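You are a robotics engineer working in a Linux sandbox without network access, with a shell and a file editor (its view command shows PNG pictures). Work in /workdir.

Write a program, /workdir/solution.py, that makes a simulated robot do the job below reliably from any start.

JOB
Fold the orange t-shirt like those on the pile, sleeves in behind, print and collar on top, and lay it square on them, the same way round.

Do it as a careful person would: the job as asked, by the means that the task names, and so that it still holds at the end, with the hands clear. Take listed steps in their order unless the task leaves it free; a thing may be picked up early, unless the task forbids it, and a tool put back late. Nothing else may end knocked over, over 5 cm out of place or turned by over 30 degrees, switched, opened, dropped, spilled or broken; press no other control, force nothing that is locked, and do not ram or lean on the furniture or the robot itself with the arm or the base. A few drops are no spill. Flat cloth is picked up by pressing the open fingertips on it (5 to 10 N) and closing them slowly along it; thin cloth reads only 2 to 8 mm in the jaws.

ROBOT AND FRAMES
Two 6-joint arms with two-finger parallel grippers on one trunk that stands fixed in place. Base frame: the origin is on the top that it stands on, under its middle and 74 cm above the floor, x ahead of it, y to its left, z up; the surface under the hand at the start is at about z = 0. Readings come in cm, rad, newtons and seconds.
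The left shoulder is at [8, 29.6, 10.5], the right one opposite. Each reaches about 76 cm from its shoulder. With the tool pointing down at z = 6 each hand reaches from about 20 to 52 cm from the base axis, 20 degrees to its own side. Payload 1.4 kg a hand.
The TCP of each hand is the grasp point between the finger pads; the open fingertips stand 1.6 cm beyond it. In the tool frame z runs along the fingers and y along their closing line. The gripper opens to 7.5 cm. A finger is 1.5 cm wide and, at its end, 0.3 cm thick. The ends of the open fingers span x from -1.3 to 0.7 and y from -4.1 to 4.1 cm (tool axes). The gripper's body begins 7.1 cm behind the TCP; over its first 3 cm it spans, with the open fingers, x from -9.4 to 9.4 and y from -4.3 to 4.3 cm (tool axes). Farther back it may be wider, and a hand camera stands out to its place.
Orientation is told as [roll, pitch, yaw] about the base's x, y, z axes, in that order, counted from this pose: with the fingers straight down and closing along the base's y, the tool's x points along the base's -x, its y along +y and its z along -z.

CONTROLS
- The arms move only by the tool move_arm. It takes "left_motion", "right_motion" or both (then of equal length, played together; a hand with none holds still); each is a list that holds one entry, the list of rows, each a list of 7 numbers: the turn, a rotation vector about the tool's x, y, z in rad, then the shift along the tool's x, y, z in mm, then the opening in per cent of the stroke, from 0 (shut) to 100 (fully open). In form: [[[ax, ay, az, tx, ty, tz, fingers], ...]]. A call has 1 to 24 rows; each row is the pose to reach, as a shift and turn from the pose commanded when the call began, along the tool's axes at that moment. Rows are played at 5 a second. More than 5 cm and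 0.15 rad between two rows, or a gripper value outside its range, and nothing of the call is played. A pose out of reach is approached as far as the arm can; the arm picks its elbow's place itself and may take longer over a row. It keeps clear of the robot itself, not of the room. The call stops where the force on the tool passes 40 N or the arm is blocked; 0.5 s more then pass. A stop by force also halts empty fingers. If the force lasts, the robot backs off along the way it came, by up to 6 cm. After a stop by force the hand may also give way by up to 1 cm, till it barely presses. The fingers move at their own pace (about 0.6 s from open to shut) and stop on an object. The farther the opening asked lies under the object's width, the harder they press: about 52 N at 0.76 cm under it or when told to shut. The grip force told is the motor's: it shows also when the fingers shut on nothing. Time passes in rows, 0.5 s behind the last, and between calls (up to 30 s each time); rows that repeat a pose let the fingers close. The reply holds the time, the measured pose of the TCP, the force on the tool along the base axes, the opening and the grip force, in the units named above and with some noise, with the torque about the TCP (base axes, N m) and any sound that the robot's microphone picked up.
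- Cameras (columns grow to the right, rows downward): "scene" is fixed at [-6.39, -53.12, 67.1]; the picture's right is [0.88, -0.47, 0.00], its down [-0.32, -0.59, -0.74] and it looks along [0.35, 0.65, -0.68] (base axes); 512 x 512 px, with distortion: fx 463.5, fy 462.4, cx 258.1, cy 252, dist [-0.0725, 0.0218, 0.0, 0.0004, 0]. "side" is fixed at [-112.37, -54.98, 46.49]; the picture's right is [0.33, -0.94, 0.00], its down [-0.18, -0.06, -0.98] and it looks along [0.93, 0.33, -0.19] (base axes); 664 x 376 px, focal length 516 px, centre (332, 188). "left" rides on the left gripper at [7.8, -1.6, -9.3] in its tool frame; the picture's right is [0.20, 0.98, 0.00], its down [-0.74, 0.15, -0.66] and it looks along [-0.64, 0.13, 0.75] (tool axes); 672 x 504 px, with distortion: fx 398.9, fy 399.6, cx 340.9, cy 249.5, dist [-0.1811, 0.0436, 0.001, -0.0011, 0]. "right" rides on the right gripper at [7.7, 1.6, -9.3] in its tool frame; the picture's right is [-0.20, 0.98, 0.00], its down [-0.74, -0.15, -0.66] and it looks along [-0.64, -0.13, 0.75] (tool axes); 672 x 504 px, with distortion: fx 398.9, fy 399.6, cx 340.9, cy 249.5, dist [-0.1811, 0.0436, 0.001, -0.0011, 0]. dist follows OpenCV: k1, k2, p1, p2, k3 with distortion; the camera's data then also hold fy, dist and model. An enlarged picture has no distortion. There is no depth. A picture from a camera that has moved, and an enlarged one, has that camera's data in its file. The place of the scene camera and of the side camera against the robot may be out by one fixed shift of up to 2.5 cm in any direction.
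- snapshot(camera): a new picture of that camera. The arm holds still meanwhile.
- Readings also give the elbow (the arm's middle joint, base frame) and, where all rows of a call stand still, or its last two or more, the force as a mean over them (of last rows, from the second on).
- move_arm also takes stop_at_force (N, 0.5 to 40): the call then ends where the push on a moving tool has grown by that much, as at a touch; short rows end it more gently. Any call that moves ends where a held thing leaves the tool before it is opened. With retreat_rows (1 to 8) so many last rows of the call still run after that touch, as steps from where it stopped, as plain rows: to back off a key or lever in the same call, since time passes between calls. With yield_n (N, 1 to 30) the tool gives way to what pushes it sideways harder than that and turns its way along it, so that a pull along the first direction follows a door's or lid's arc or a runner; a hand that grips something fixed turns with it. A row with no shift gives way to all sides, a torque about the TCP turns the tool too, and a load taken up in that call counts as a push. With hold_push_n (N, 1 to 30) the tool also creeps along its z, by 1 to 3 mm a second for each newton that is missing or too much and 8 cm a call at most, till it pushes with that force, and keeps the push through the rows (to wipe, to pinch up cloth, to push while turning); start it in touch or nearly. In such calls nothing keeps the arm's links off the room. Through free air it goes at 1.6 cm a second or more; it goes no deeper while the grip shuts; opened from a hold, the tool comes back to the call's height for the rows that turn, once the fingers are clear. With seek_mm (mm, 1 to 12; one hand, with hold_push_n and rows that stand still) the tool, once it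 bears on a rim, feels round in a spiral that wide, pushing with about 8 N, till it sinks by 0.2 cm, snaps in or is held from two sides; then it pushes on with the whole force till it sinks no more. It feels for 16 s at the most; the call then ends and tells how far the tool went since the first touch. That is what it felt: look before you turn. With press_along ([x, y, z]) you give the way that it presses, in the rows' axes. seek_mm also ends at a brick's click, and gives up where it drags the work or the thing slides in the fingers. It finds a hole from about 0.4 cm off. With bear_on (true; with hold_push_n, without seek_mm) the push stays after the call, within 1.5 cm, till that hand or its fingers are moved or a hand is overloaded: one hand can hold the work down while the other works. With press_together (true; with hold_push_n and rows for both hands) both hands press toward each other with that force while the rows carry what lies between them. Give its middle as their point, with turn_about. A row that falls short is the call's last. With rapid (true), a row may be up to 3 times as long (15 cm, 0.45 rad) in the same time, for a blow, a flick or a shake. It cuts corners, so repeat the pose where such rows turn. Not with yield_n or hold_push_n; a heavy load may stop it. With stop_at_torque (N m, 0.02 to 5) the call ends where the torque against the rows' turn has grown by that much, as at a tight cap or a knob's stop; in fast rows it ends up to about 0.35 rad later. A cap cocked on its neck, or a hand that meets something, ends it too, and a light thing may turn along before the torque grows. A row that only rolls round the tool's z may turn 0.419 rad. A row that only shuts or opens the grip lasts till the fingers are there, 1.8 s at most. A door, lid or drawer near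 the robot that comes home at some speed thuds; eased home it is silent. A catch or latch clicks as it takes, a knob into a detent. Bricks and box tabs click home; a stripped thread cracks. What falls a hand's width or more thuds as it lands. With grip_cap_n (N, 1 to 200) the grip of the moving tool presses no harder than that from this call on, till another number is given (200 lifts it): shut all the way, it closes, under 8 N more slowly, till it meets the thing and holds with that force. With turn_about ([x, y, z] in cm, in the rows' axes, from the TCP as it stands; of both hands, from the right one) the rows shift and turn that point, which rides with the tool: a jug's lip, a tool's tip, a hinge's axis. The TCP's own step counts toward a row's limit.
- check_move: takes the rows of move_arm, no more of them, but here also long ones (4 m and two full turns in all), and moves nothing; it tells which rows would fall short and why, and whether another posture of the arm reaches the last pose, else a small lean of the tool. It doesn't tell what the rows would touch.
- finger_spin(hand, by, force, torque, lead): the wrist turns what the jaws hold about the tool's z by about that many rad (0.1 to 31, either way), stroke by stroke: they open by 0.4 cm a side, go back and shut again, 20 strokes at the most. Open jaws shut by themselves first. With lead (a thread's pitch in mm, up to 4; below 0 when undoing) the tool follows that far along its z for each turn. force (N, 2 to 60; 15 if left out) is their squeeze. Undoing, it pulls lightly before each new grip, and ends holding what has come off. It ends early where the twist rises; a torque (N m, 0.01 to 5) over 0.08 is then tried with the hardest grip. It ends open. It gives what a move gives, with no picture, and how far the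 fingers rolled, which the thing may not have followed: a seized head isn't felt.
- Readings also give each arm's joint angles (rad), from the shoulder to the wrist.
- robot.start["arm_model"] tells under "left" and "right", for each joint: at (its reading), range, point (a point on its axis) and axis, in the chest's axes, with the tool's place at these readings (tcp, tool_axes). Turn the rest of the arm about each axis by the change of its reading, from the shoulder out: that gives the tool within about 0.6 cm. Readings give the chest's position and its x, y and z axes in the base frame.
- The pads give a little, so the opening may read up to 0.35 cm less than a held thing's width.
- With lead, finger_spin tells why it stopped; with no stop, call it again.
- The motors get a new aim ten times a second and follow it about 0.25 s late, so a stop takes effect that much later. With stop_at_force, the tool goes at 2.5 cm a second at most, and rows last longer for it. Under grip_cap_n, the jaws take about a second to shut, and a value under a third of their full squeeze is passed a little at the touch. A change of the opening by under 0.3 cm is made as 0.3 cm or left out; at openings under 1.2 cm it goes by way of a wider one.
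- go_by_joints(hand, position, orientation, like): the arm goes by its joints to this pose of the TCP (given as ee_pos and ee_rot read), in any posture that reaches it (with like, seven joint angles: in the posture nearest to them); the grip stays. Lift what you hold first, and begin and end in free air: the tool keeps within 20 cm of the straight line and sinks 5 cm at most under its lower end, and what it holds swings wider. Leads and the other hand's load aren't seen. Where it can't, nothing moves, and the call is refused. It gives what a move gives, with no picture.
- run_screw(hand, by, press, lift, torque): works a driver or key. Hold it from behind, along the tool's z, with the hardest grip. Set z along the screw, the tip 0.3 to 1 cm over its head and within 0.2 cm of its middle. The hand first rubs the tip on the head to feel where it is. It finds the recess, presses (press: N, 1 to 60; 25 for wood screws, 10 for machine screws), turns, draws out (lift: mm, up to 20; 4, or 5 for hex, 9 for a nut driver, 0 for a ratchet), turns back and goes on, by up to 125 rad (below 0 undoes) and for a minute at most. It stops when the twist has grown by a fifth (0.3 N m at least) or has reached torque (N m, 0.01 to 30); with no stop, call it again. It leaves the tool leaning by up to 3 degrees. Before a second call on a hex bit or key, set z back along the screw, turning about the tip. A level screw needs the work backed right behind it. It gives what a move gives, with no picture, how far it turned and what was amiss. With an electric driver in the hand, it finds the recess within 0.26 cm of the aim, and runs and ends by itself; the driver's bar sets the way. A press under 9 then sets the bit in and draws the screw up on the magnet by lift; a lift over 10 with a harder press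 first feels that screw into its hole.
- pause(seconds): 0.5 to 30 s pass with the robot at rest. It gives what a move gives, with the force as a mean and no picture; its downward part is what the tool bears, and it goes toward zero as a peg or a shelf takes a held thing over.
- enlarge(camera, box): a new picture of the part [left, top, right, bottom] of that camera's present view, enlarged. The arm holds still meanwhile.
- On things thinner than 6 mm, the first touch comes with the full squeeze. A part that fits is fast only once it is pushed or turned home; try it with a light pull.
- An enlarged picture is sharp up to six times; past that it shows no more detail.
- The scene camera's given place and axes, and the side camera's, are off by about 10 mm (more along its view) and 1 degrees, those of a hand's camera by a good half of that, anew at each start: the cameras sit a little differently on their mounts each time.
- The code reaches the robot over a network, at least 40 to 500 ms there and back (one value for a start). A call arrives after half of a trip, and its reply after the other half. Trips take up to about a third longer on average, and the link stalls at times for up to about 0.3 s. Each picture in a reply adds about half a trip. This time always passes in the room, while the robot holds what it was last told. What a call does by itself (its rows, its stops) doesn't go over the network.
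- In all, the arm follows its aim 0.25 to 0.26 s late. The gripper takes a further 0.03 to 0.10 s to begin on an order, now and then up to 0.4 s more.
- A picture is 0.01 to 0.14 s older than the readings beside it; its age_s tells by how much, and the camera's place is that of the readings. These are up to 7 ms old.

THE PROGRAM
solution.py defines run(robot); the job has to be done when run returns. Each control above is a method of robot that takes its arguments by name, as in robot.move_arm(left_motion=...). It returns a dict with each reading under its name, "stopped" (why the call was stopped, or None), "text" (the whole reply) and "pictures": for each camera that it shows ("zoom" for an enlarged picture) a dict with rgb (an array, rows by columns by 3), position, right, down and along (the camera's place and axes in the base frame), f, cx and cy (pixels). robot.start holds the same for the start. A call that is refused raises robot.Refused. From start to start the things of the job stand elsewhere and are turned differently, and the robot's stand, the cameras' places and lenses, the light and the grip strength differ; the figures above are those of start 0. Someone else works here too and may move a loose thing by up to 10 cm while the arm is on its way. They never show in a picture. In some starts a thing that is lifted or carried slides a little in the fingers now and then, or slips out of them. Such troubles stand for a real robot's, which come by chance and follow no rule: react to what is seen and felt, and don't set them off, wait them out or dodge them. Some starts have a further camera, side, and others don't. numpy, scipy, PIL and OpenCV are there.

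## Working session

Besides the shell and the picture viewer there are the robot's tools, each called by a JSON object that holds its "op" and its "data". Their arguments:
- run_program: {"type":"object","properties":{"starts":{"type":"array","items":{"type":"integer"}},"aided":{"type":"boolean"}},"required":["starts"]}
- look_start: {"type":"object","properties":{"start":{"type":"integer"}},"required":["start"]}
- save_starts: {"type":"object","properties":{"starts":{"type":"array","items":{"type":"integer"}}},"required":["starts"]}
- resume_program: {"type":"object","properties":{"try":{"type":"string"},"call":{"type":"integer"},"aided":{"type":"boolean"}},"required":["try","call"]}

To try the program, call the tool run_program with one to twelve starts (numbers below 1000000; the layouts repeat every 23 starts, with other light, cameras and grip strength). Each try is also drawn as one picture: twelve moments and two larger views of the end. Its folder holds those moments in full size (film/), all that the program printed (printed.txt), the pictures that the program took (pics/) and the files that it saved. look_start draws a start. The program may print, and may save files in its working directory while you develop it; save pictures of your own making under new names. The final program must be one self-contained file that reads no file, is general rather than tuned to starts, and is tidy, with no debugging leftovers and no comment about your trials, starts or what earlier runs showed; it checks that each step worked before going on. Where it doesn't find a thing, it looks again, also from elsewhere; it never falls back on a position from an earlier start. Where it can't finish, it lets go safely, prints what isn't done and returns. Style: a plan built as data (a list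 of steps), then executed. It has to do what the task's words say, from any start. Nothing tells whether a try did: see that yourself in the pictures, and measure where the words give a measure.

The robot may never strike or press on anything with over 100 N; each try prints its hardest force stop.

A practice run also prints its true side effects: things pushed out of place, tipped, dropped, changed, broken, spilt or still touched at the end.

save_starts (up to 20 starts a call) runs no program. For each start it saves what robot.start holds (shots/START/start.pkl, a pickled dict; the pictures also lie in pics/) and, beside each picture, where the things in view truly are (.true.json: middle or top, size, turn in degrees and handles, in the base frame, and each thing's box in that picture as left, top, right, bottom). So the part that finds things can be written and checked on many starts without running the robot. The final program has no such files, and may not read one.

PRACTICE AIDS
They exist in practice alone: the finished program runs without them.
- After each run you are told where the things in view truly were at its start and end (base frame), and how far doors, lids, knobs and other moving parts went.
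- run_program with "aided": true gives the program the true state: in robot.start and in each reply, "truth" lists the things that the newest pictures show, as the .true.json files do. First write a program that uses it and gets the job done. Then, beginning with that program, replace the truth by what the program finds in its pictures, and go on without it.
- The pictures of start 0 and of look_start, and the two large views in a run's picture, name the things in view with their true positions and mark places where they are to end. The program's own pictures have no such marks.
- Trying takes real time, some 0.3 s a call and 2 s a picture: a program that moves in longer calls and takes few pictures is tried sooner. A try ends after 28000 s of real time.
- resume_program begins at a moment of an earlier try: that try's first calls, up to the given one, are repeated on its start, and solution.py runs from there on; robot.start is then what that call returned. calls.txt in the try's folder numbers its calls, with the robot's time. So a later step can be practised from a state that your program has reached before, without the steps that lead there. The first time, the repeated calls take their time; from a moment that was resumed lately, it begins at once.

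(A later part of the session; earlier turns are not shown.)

View /workdir/v/m.png

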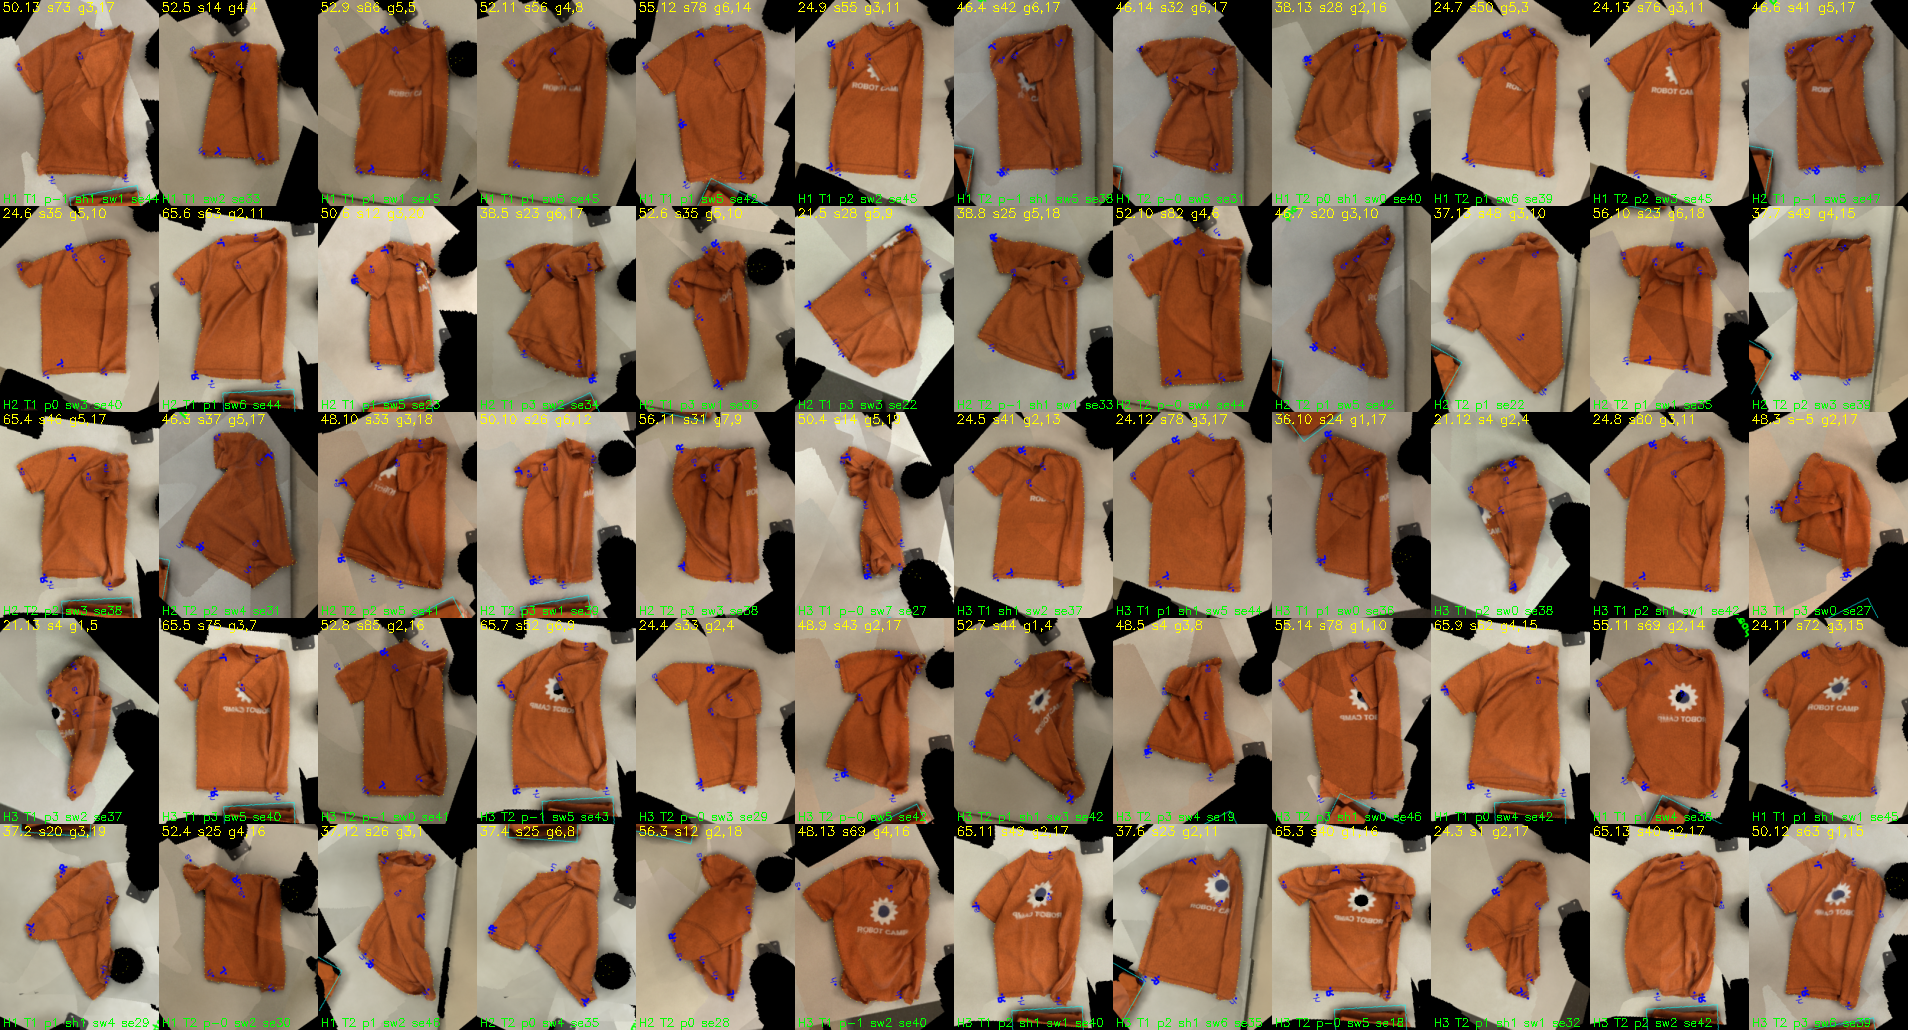

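```bash
cd /workdir && wc -l src/*.py && cat src/p1_body.py src/p2_motion.py
```

```text
    72 src/base0.py
     1 src/cfg.py
    74 src/dev.py
   138 src/dev2.py
    22 src/e1.py
    13 src/e10.py
    18 src/e11.py
    17 src/e12.py
    46 src/e13.py
    24 src/e14.py
    26 src/e15.py
    23 src/e16.py
    18 src/e17.py
    49 src/e2.py
    95 src/e3.py
   147 src/e4.py
   104 src/e5.py
    66 src/e6.py
    49 src/e7.py
    55 src/e8.py
    35 src/e9.py
    49 src/e_common.py
    78 src/kin0.py
    74 src/old_p3.py
   173 src/p1_body.py
   270 src/p2_motion.py
   115 src/p3_pictures.py
   135 src/p4_survey.py
   326 src/p5_eyes.py
   165 src/p6_shape.py
   210 src/p7_grip.py
   125 src/p8_moves.py
   116 src/p9_places.py
   257 src/pa_steps.py
    56 src/pb_plan.py
    57 src/x1.py
    66 src/x2.py
  3364 total
"""Unfold a crumpled t-shirt, fold it like those on the pile and lay it on them."""
import collections
import contextlib
import itertools

import cv2
import numpy as np
from scipy import linalg, ndimage, optimize
from scipy.spatial.transform import Rotation

# ---------------------------------------------------------------- the robot's body
# Lengths are in cm, angles in rad. Joints: yaw, shoulder, elbow, wrist pitch, wrist yaw, roll.

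HANDS = ("left", "right")
OTHER = {"left": "right", "right": "left"}
SIDE = {"left": 1.0, "right": -1.0}
ARM_BASE = {hand: np.array([6.0, 30.0 * SIDE[hand]]) for hand in HANDS}
SHOULDER_OUT, SHOULDER_UP = 2.0, 10.5
UPPER_ARM, FOREARM, WRIST_LINK, FOREARM_BEND = 26.4, 25.22, 7.39, 0.2398
WRIST_IN_TOOL = np.array([-4.4, 0.0, -16.63])
JOINT_LOW = {"left": np.array([-3.019, -1.536, 0.035, -1.536, -1.45, -2.059]),
             "right": np.array([-2.583, -1.536, 0.035, -1.536, -1.45, -2.059])}
JOINT_HIGH = {"left": np.array([2.583, 2.059, 3.054, 1.536, 1.45, 2.059]),
              "right": np.array([3.019, 2.059, 3.054, 1.536, 1.45, 2.059])}
JOINT_STIFFNESS = np.array([80.0, 80.0, 80.0, 10.0, 10.0, 10.0])
JOINT_FRICTION = np.array([0.006, 0.008, 0.015, 0.014, 0.019, 0.022])
JOINT_DROOP = np.array([0.0, 0.006, -0.002, -0.003, 0.0, 0.0])
STROKE, FINGER_BEYOND = 7.5, 1.6
TOOL_DOWN = np.diag([-1.0, 1.0, -1.0])
UP = np.array([0.0, 0.0, 1.0])

# Balls that cover the hand: centre in the tool's axes, radius, share of the opening added to y.
HAND_BALLS = np.array([
    [-0.3, 0.3, 0.6, 1.0, 0.5], [-0.3, -0.3, 0.6, 1.0, -0.5],
    [-1.5, 1.0, -2.5, 1.8, 0.5], [-1.5, -1.0, -2.5, 1.8, -0.5],
    [-3.2, 1.3, -6.0, 2.6, 0.5], [-3.2, -1.3, -6.0, 2.6, -0.5],
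    [-4.4, 0.0, -9.5, 4.8, 0.0], [-4.4, 0.0, -13.0, 3.5, 0.0], [-4.4, 0.0, -16.6, 3.8, 0.0],
    [-8.0, 1.4, -7.0, 2.1, 0.5], [-8.0, -1.4, -7.0, 2.1, -0.5],
    [8.8, 0.0, -10.6, 3.4, 0.0], [3.0, 0.0, -11.3, 2.0, 0.0]])
WRIST_BALL = 8
# Balls that cover the wrist link, the forearm and the upper arm: centre in the link's axes, radius.
LINK_BALLS = [np.array([[-6.3, 0.0, 7.1, 4.1]]),
              np.array([[0.0, 0.0, 25.2, 5.1], [-1.5, 0.0, 19.6, 4.0], [-3.0, 0.0, 13.0, 4.1],
                        [-4.0, 3.5, 3.9, 5.1], [-4.0, -3.5, 3.9, 5.1]]),
              np.array([[0.5, 0.0, 25.7, 5.8], [0.0, 0.0, 18.5, 4.7], [0.0, 0.0, 9.0, 4.4], [0.0, 0.0, 0.0, 5.6]])]
RADII = np.concatenate([balls[:, 3] for balls in [HAND_BALLS] + LINK_BALLS] + [[6.0]])
TRUNK_BALLS = np.array([[0, 0, 2, 5.6], [0, 0, 7, 4.8]]
                       + [[-0.37 * (z - 8), 0, z, 2.8] for z in range(12, 60, 4)]
                       + [[-19, 0, 62, 4.0], [-15, 0, 70, 8.0]], float)
STAND_BALLS = np.concatenate([TRUNK_BALLS, [[6, y, 1, 4.2] for y in (-39, -21, 21, 39)]])


def unit(v):
    return v / np.linalg.norm(v, axis=-1, keepdims=True)


def heading(angle):
    return np.stack([np.cos(angle), np.sin(angle)], -1)


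def bearing(v):
    return np.arctan2(v[..., 1], v[..., 0])


def wrap(angle):
    return (angle + np.pi) % (2 * np.pi) - np.pi


def cross(first, second):
    return first[..., 0] * second[..., 1] - first[..., 1] * second[..., 0]


def soft_excess(value, width):
    return width * np.logaddexp(0, value / width)


def at_height(xy, z):
    xy = np.asarray(xy, float)[..., :2]
    return np.concatenate([xy, np.broadcast_to(z, xy.shape[:-1])[..., None]], -1)


def spin(axis, angle):
    """Rotation matrices about the x, y or z axis (0, 1, 2) for any array of angles."""
    angle = np.asarray(angle, float)
    i, j = (axis + 1) % 3, (axis + 2) % 3
    matrix = np.zeros(angle.shape + (3, 3))
    matrix[..., axis, axis] = 1.0
    matrix[..., i, i] = matrix[..., j, j] = np.cos(angle)
    matrix[..., j, i] = np.sin(angle)
    matrix[..., i, j] = -np.sin(angle)
    return matrix


def angle_between(first, second):
    return np.arccos(np.clip(((first * second).sum((-1, -2)) - 1) / 2, -1, 1))


def joints_for(hand, position, axes):
    """The joint angles for a tool pose, and how far they stay from their limits."""
    wrist = np.asarray(position, float) + axes @ WRIST_IN_TOOL
    out = wrist[..., :2] - ARM_BASE[hand]
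    yaw = bearing(out)
    local = spin(2, -yaw) @ axes
    pitch = np.arctan2(local[..., 0, 2], local[..., 2, 2]) % (2 * np.pi)
    swing = np.arcsin(np.clip(local[..., 1, 2], -1, 1))
    across = local[..., 0, :] * np.cos(pitch)[..., None] - local[..., 2, :] * np.sin(pitch)[..., None]
    roll = np.arctan2(-across[..., 1], across[..., 0])
    ahead = np.linalg.norm(out, axis=-1) - SHOULDER_OUT - WRIST_LINK * np.sin(pitch)
    above = wrist[..., 2] - SHOULDER_UP - WRIST_LINK * np.cos(pitch)
    stretch = (ahead ** 2 + above ** 2 - UPPER_ARM ** 2 - FOREARM ** 2) / (2 * UPPER_ARM * FOREARM)
    bend = np.arccos(np.clip(stretch, -1, 1))
    shoulder = np.arctan2(ahead, above) - np.arctan2(FOREARM * np.sin(bend),
                                                     UPPER_ARM + FOREARM * np.cos(bend))
    elbow = bend + FOREARM_BEND
    joints = np.stack([yaw, shoulder, elbow, pitch - shoulder - elbow, swing, roll], -1)
    slack = np.minimum(joints - JOINT_LOW[hand], JOINT_HIGH[hand] - joints).min(-1)
    return joints, np.minimum(slack, 0.96 - stretch)


def arm_points(hand, joints):
    """The shoulder, the elbow and both wrist joints."""
    outward = at_height(heading(joints[..., 0]), 0.0)

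    def along(pitch):
        return outward * np.sin(pitch)[..., None] + UP * np.cos(pitch)[..., None]

    pitches = np.cumsum(joints[..., 1:4], -1)
    shoulder = at_height(ARM_BASE[hand], SHOULDER_UP) + SHOULDER_OUT * outward
    elbow = shoulder + UPPER_ARM * along(pitches[..., 0])
    knuckle = elbow + FOREARM * along(pitches[..., 1] - FOREARM_BEND)
    return shoulder, elbow, knuckle, knuckle + WRIST_LINK * along(pitches[..., 2])


def pose_of(hand, joints):
    """The tool's position and axes for joint angles."""
    axes = (spin(2, joints[..., 0]) @ spin(1, joints[..., 1:4].sum(-1))
            @ spin(0, -joints[..., 4]) @ spin(2, joints[..., 5]))
    return arm_points(hand, joints)[3] - axes @ WRIST_IN_TOOL, axes


def tip_of(hand, joints):
    """The place between the fingertips, and the tool's axes."""
    position, axes = pose_of(hand, joints)
    return position + FINGER_BEYOND * axes[..., 2], axes


def balls_of(hand, joints, opening=STROKE):
    """The centres of the balls (see RADII) that cover the hand and the arm."""
    position, axes = pose_of(hand, joints)
    local = HAND_BALLS[:, :3] + np.outer(HAND_BALLS[:, 4] * opening, [0, 1, 0])
    balls = [position[..., None, :] + local @ np.swapaxes(axes, -1, -2)]
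    roots, yaw = arm_points(hand, joints), spin(2, joints[..., 0])
    for link, local in zip((2, 1, 0), LINK_BALLS):
        axes = yaw @ spin(1, joints[..., 1:link + 2].sum(-1))
        balls.append(roots[link][..., None, :] + local[:, :3] @ np.swapaxes(axes, -1, -2))
    return np.concatenate(balls + [0 * position[..., None, :] + at_height(ARM_BASE[hand], 3.0)], -2)


def gaps(balls, radii, others, other_radii):
    """How far each ball is from the nearest of some others."""
    square = ((balls ** 2).sum(-1)[..., :, None] + (others ** 2).sum(-1)[..., None, :]
              - 2 * balls @ np.swapaxes(others, -1, -2))
    return (np.sqrt(np.abs(square)) - other_radii).min(-1) - radii


def gap(balls, radii, others, other_radii):
    return gaps(balls, radii, others, other_radii).min(-1)


def push_offset(hand, joints, force):
    """How far the soft joints have to be commanded past their place to push with a force (N)."""
    steps = pose_of(hand, joints + 1e-4 * np.eye(6))[0] - pose_of(hand, joints)[0]
    return steps @ force / 1e-4 / 100 / JOINT_STIFFNESS


# ---------------------------------------------------------------- moving

class Failure(Exception):
    """A step did not work."""


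class Room:
    """What the arms have to keep clear of: the table, the wall and the pile."""

    def __init__(self):
        self.walls = []
        self.edges = []
        self.pile = None

    def wall_distance(self, points):
        distance = np.full(np.shape(points)[:-1], 99.0)
        for normal, offset in self.walls:
            distance = np.minimum(distance, offset - points[..., :2] @ normal)
        return distance

    def clearance(self, points):
        """How far points on the table are from the wall, the edges and what stands on it."""
        distances = [self.wall_distance(points), np.linalg.norm(points, axis=-1) - 5.5]
        distances += [offset + 2.0 - points @ normal for normal, offset in self.edges]
        distances += [np.linalg.norm(points - base, axis=-1) - 5.0 for base in ARM_BASE.values()]
        if self.pile:
            distances.append(self.pile.distance(points))
        return np.minimum.reduce(distances)

    def overlap(self, points):
        """The cost of cloth that lies on these points, for reaching near or into things."""
        excess = np.maximum(3.0 - self.clearance(points), 0) ** 2
        return 0.5 * excess.max(-1) + excess.mean(-1)

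    def strain(self, hand, points, heights=0.0):
        """The cost of points that lie outside a hand's easy reach; at no height, for a pinch."""
        out = points - ARM_BASE[hand]
        reach = np.linalg.norm(out, axis=-1)
        near, far = (np.interp(heights, [0, 1, 28, 50, 62], limits) for limits in ([18, 14, 20, 24, 26], [50, 70, 72, 66, 56]))
        share = np.clip(-out @ ARM_BASE[hand] / (reach ** 2 + 1), 0, 1)
        excesses = [near - reach, reach - far, 8 - self.wall_distance(points),
                    11 - np.linalg.norm(ARM_BASE[hand] + share[..., None] * out, axis=-1),
                    22 - np.linalg.norm(points - ARM_BASE[OTHER[hand]], axis=-1), 4 - points[..., 0] - 0.5 * np.abs(points[..., 1]),
                    6 - self.pile.distance(points) - 3 * np.array(heights)]
        return sum(soft_excess(excess, 1.5) ** 2 for excess in excesses) / 3

    def awkwardness(self, left, right, heights=0.0):
        """The strain on both hands, and how near the arms come to crossing, summed along two tracks."""
        apart = np.maximum(cross(unit(right - ARM_BASE["right"]), left - right),
                           cross(unit(left - ARM_BASE["left"]), left - right))
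        return (self.strain("left", left, heights) + self.strain("right", right, heights)
                + soft_excess(11 - apart, 1.5) ** 2 / 3).sum(-1)

    def leeway(self, balls, floor=-9.0):
        """By how many cm the parts of an arm could still come nearer to things."""
        hand, fingers = slice(0, len(HAND_BALLS)), 4
        heights = balls[..., 2] - RADII
        if self.pile:
            heights = heights - self.pile.top * np.clip(1.5 - self.pile.distance(balls[..., :2]) / RADII, 0, 1)
        outward = unit(balls[..., -2, :2] - balls[..., -1, :2])
        other_shoulder = balls[..., -1:, :] * [1, -1, 1] + np.outer([5.0, 13.0], UP)
        return np.concatenate([
            (self.wall_distance(balls) - RADII)[..., :-2] - 2.5,
            gaps(balls[..., :-3, :], RADII[:-3], STAND_BALLS[:, :3], STAND_BALLS[:, 3]) - 1.5,
            gaps(balls[..., :-6, :], RADII[:-6], other_shoulder, 7.5) - 2.5,
            gaps(balls[..., hand, :], RADII[hand], balls[..., -5:, :], RADII[-5:]) - 2.0,
            heights[..., fingers:-1] - 1.5, (heights[..., hand].min(-1) - floor)[..., None],
            ((balls[..., WRIST_BALL, :2] - balls[..., -1, :2]) * outward).sum(-1, keepdims=True) - 7.0], -1)

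    def crowding(self, balls, floor=-9.0, margin=0.0):
        """By how many cm an arm comes nearer to things than it should."""
        return np.maximum(margin - self.leeway(balls, floor).min(-1), 0)


def arms_crowding(balls, others, margin=0.0):
    return np.maximum(2.0 + margin - gap(balls, RADII, others, RADII), 0)


def passable(crowding, limit):
    """Whether a way is nowhere more crowded than a limit, or than its ends are."""
    return crowding.max() <= max(limit, crowding[0] + 0.3, crowding[-1] + 0.3)


TRAVEL_HEIGHT, TRAVEL_SPEED = 11.0, 28.0
TRAVEL_WEIGHTS = np.array([1.5, 1.2, 1.0, 0.8, 0.8, 0.7])
DRAWN_IN = np.array([-0.7, 1.9, 1.2, 0.0])
PARKINGS = np.array([[yaw, *bends, 0.0, 0.0] for yaw in np.arange(-2.2, 2.3, 0.2)
                     for bends in ((-0.3, 1.6, 1.3), (-0.7, 1.9, 1.3), (-0.6, 1.3, 1.2))])


class Arms:
    """Plans the arms' ways in joint angles and plays them as rows."""

    def __init__(self, robot, room):
        self.robot, self.room = robot, room
        self.reading = robot.start
        self.random = np.random.default_rng(0)
        self.command, self.joints, self.lead, self.bias = {}, {}, {}, {}
        self.misread = dict.fromkeys(HANDS, np.zeros(6))
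        self.opening = {hand: self.width(hand) if self.reading[hand + "_finger_force"] < 5 else 0.0
                        for hand in HANDS}
        for hand in HANDS:
            self.take_over(hand)

    def width(self, hand):
        return self.reading[hand + "_width"]

    def read_pose(self, hand):
        turn = Rotation.from_euler("xyz", self.reading[hand + "_ee_rot"]).as_matrix()
        return np.array(self.reading[hand + "_ee_pos"]), turn @ TOOL_DOWN

    def measured_joints(self, hand):
        return joints_for(hand, *self.read_pose(hand))[0] + self.misread[hand]

    def measured(self, hand):
        return tip_of(hand, self.measured_joints(hand))

    def pose(self, hand):
        return tip_of(hand, self.joints[hand])

    def balls(self, hand):
        return balls_of(hand, self.joints[hand], self.opening[hand])

    def take_over(self, hand):
        """Go on from the measured pose, as the robot does at the start and after a stop."""
        self.command[hand] = self.read_pose(hand)
        self.joints[hand] = self.measured_joints(hand)
        self.lead[hand], self.bias[hand] = np.zeros(6), np.zeros(6)

    def play(self, ways, speed=20.0, openings=None, rest=0, rows=1, **options):
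        """Go through lists of joint angles together, at one speed (cm/s) or at one for each leg."""
        openings = openings or {}
        legs = max([len(way) for way in ways.values()] + [1])
        ways = {hand: np.array([self.joints[hand]] + list(ways.get(hand, [self.joints[hand]] * legs)))
                for hand in HANDS if hand in ways or hand in openings}
        fine = np.linspace(0, legs, 12 * legs + 1)

        def between(way, places):
            return np.stack([np.interp(places, np.arange(legs + 1), angles) for angles in way.T], -1)

        effort, speed = np.full(len(fine) - 1, 1e-6), np.repeat(np.broadcast_to(speed, legs), 12)
        for hand, way in ways.items():
            positions, axes = pose_of(hand, between(way, fine))
            effort = np.maximum.reduce([effort,
                                        np.linalg.norm(np.diff(positions, axis=0), axis=1) * 5 / speed,
                                        angle_between(axes[1:], axes[:-1]) / np.clip(speed / 110, 0.1, 0.3)])
        clock = np.concatenate([[0], np.cumsum(effort)])
        count = max(int(np.ceil(clock[-1])), rows)
        places = np.interp(np.linspace(0, clock[-1], count + 1)[1:], clock, fine)
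        places = np.concatenate([places, [legs] * rest])
        shares = np.minimum(np.arange(1, count + rest + 1) / count, 1)
        self.send({hand: between(way, places) for hand, way in ways.items()},
                  {hand: self.opening[hand] + shares * (openings.get(hand, self.opening[hand])
                                                        - self.opening[hand]) for hand in ways}, **options)

    def send(self, joint_rows, opening_rows, **options):
        """Play rows of joint angles, each aimed ahead by what the joints' friction holds back."""
        for first in range(0, len(next(iter(joint_rows.values()))), 24):
            motions, rapid = {}, False
            for hand in joint_rows:
                origin, frame = self.command[hand]
                rows = []
                for joints, opening in zip(joint_rows[hand][first:first + 24],
                                           opening_rows[hand][first:first + 24]):
                    self.lead[hand] = np.clip(self.lead[hand] + 1.5 * (joints - self.joints[hand]),
                                              -JOINT_FRICTION, JOINT_FRICTION)
                    aim = np.clip(joints + self.lead[hand] + self.bias[hand] + JOINT_DROOP - self.misread[hand],
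                                  JOINT_LOW[hand] + 0.02, JOINT_HIGH[hand] - 0.02)
                    position, axes = pose_of(hand, aim)
                    rapid |= bool(np.linalg.norm(position - self.command[hand][0]) > 4.8
                                  or angle_between(axes, self.command[hand][1]) > 0.145)
                    self.joints[hand], self.opening[hand] = joints, float(opening)
                    self.command[hand] = position, axes
                    rows.append([*Rotation.from_matrix(frame.T @ axes).as_rotvec().tolist(),
                                 *(10 * frame.T @ (position - origin)).tolist(),
                                 float(np.clip(100 * opening / STROKE, 0, 100))])
                motions[hand + "_motion"] = [rows]
            self.reading = self.robot.move_arm(**motions, **options, **({"rapid": True} if rapid else {}))
            if self.reading["stopped"] or "out of reach" in self.reading["text"]:
                reason = self.reading["stopped"] or "a pose was out of reach"
                for hand in joint_rows:
                    self.settle(hand)
                raise Failure(reason)

    def settle(self, hand):
        """After a call that ended early, command the pose that the hand is in."""
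        self.take_over(hand)
        try:
            self.reading = self.robot.go_by_joints(hand=hand, position=list(self.reading[hand + "_ee_pos"]),
                                                   orientation=list(self.reading[hand + "_ee_rot"]))
        except self.robot.Refused:
            pass

    def trim(self, hands, tolerance=0.3):
        """Take out what the soft joints have stayed short of their aim."""
        hands = [hand for hand in hands
                 if np.linalg.norm(self.measured(hand)[0] - self.pose(hand)[0]) > tolerance]
        for hand in hands:
            error = np.clip(self.joints[hand] - self.measured_joints(hand), -0.08, 0.08)
            self.bias[hand] = self.bias[hand] + error
            self.lead[hand] = np.where(error * np.sign(self.lead[hand]) < -0.006,
                                       -0.4 * self.lead[hand], self.lead[hand])
        if hands:
            self.play({hand: [self.joints[hand]] for hand in hands})

    def curves(self, hand, start, goal, spread):
        """Smooth ways to joint angles that keep clear of the room, as (cost, way, balls), the best first."""
        share = np.linspace(0, 1, 33)[:, None]
        guides = np.tile(start + np.array([[1 / 3], [2 / 3]]) * (goal - start), (150, 1, 1))
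        guides[1::3, :, 1:5] += self.random.uniform(0.3, 1.5, (50, 1, 1)) * (DRAWN_IN - guides[1::3, :, 1:5])
        noise = self.random.normal(size=(150, 1, 6)) + 0.6 * self.random.normal(size=(150, 2, 6))
        guides += noise * np.linspace(0, spread, 150)[:, None, None]
        ways = ((1 - share) ** 3 * start + share ** 3 * goal
                + 3 * share * (1 - share) * ((1 - share) * guides[:, :1] + share * guides[:, 1:]))
        ways = np.clip(ways, np.minimum.reduce([JOINT_LOW[hand] + [0.1, 0.1, 0.5, 0.1, 0.1, 0.1], start, goal]),
                       np.maximum.reduce([JOINT_HIGH[hand] - 0.1, start, goal]))
        balls = balls_of(hand, ways)
        tips = balls[..., :2, :].mean(-2)
        low = np.minimum.reduce([end[2] - 2.0 + 0.7 * np.linalg.norm((tips - end)[..., :2], axis=-1)
                                 for end in tips[0, [0, -1]]])
        crowding = self.room.crowding(balls, np.minimum(TRAVEL_HEIGHT, low) - 2.0, 2.0)
        cost = np.linalg.norm(np.diff(ways, axis=1) * TRAVEL_WEIGHTS, axis=-1).sum(-1) + 0.3 * crowding.sum(-1)
        return [(cost[i], ways[i], balls[i]) for i in np.argsort(cost) if passable(crowding[i], 2.3)]

    def ways_between(self, starts, goals):
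        """Ways to joint angles for one or both arms at once that clear the room and each other, if there are any."""
        for spread in (0.7, 1.2, 1.8):
            choices = [self.curves(hand, starts[hand], goals[hand], spread)[:150 if len(goals) == 1 else 12]
                       if hand in goals else [(0.0, None, balls_of(hand, starts[hand]))] for hand in HANDS]
            pairs = [(left, right, arms_crowding(left[2], right[2], 2.0)) for left, right in itertools.product(*choices)]
            pairs = [pair for pair in pairs if passable(pair[2], 2.0)]
            if pairs:
                pair = min(pairs, key=lambda pair: pair[0][0] + pair[1][0] + 0.3 * pair[2].sum())
                return {hand: way[1][1:] for hand, way in zip(HANDS, pair) if hand in goals}
        return None

    def parking(self, hand, balls, radii):
        """A drawn-back posture that keeps away from balls that stand for the other arm's work."""
        balls, radii = balls.reshape(-1, 3), np.broadcast_to(radii, balls.shape[:-1]).ravel()
        postures = np.concatenate([PARKINGS, [self.joints[hand]]])
        parked = balls_of(hand, postures)
        cost = (3.0 * self.room.crowding(parked, 10.0, 2.0) + 9.0 * (SIDE[hand] * postures[:, 0] < -1.3)
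                + np.linalg.norm(np.maximum(11.0 - gaps(parked, RADII, balls, radii)[:, :-2], 0), axis=1)
                + np.linalg.norm((postures - self.joints[hand]) * TRAVEL_WEIGHTS, axis=1))
        return postures[cost.argmin()]

    def detours(self, goals):
        """Series of stages that lead to the goals: at once, one arm after the other, or by way of parking."""
        yield [goals]
        parked = {hand: {hand: self.parking(hand, balls_of(other, np.linspace(self.joints[other], goals[other], 5)), RADII)}
                  for hand, other in OTHER.items()}
        for count in range(3):
            for first, second in OTHER.items():
                for waiting in itertools.permutations((second, first)[:count]):
                    yield [parked[hand] for hand in waiting] + [{first: goals[first]}, {second: goals[second]}]

    def travel(self, goals, openings):
        """Move both arms to joint angles through free air."""
        for stages in self.detours(goals):
            starts, legs = dict(self.joints), []
            for stage in stages:
                legs.append(all(legs) and self.ways_between(starts, stage))
                starts.update(stage)
            if all(legs):
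                for leg in legs:
                    self.play(leg, TRAVEL_SPEED, {hand: openings[hand] for hand in leg if hand in openings})
                return
        raise Failure("there is no clear way for the arms")
```

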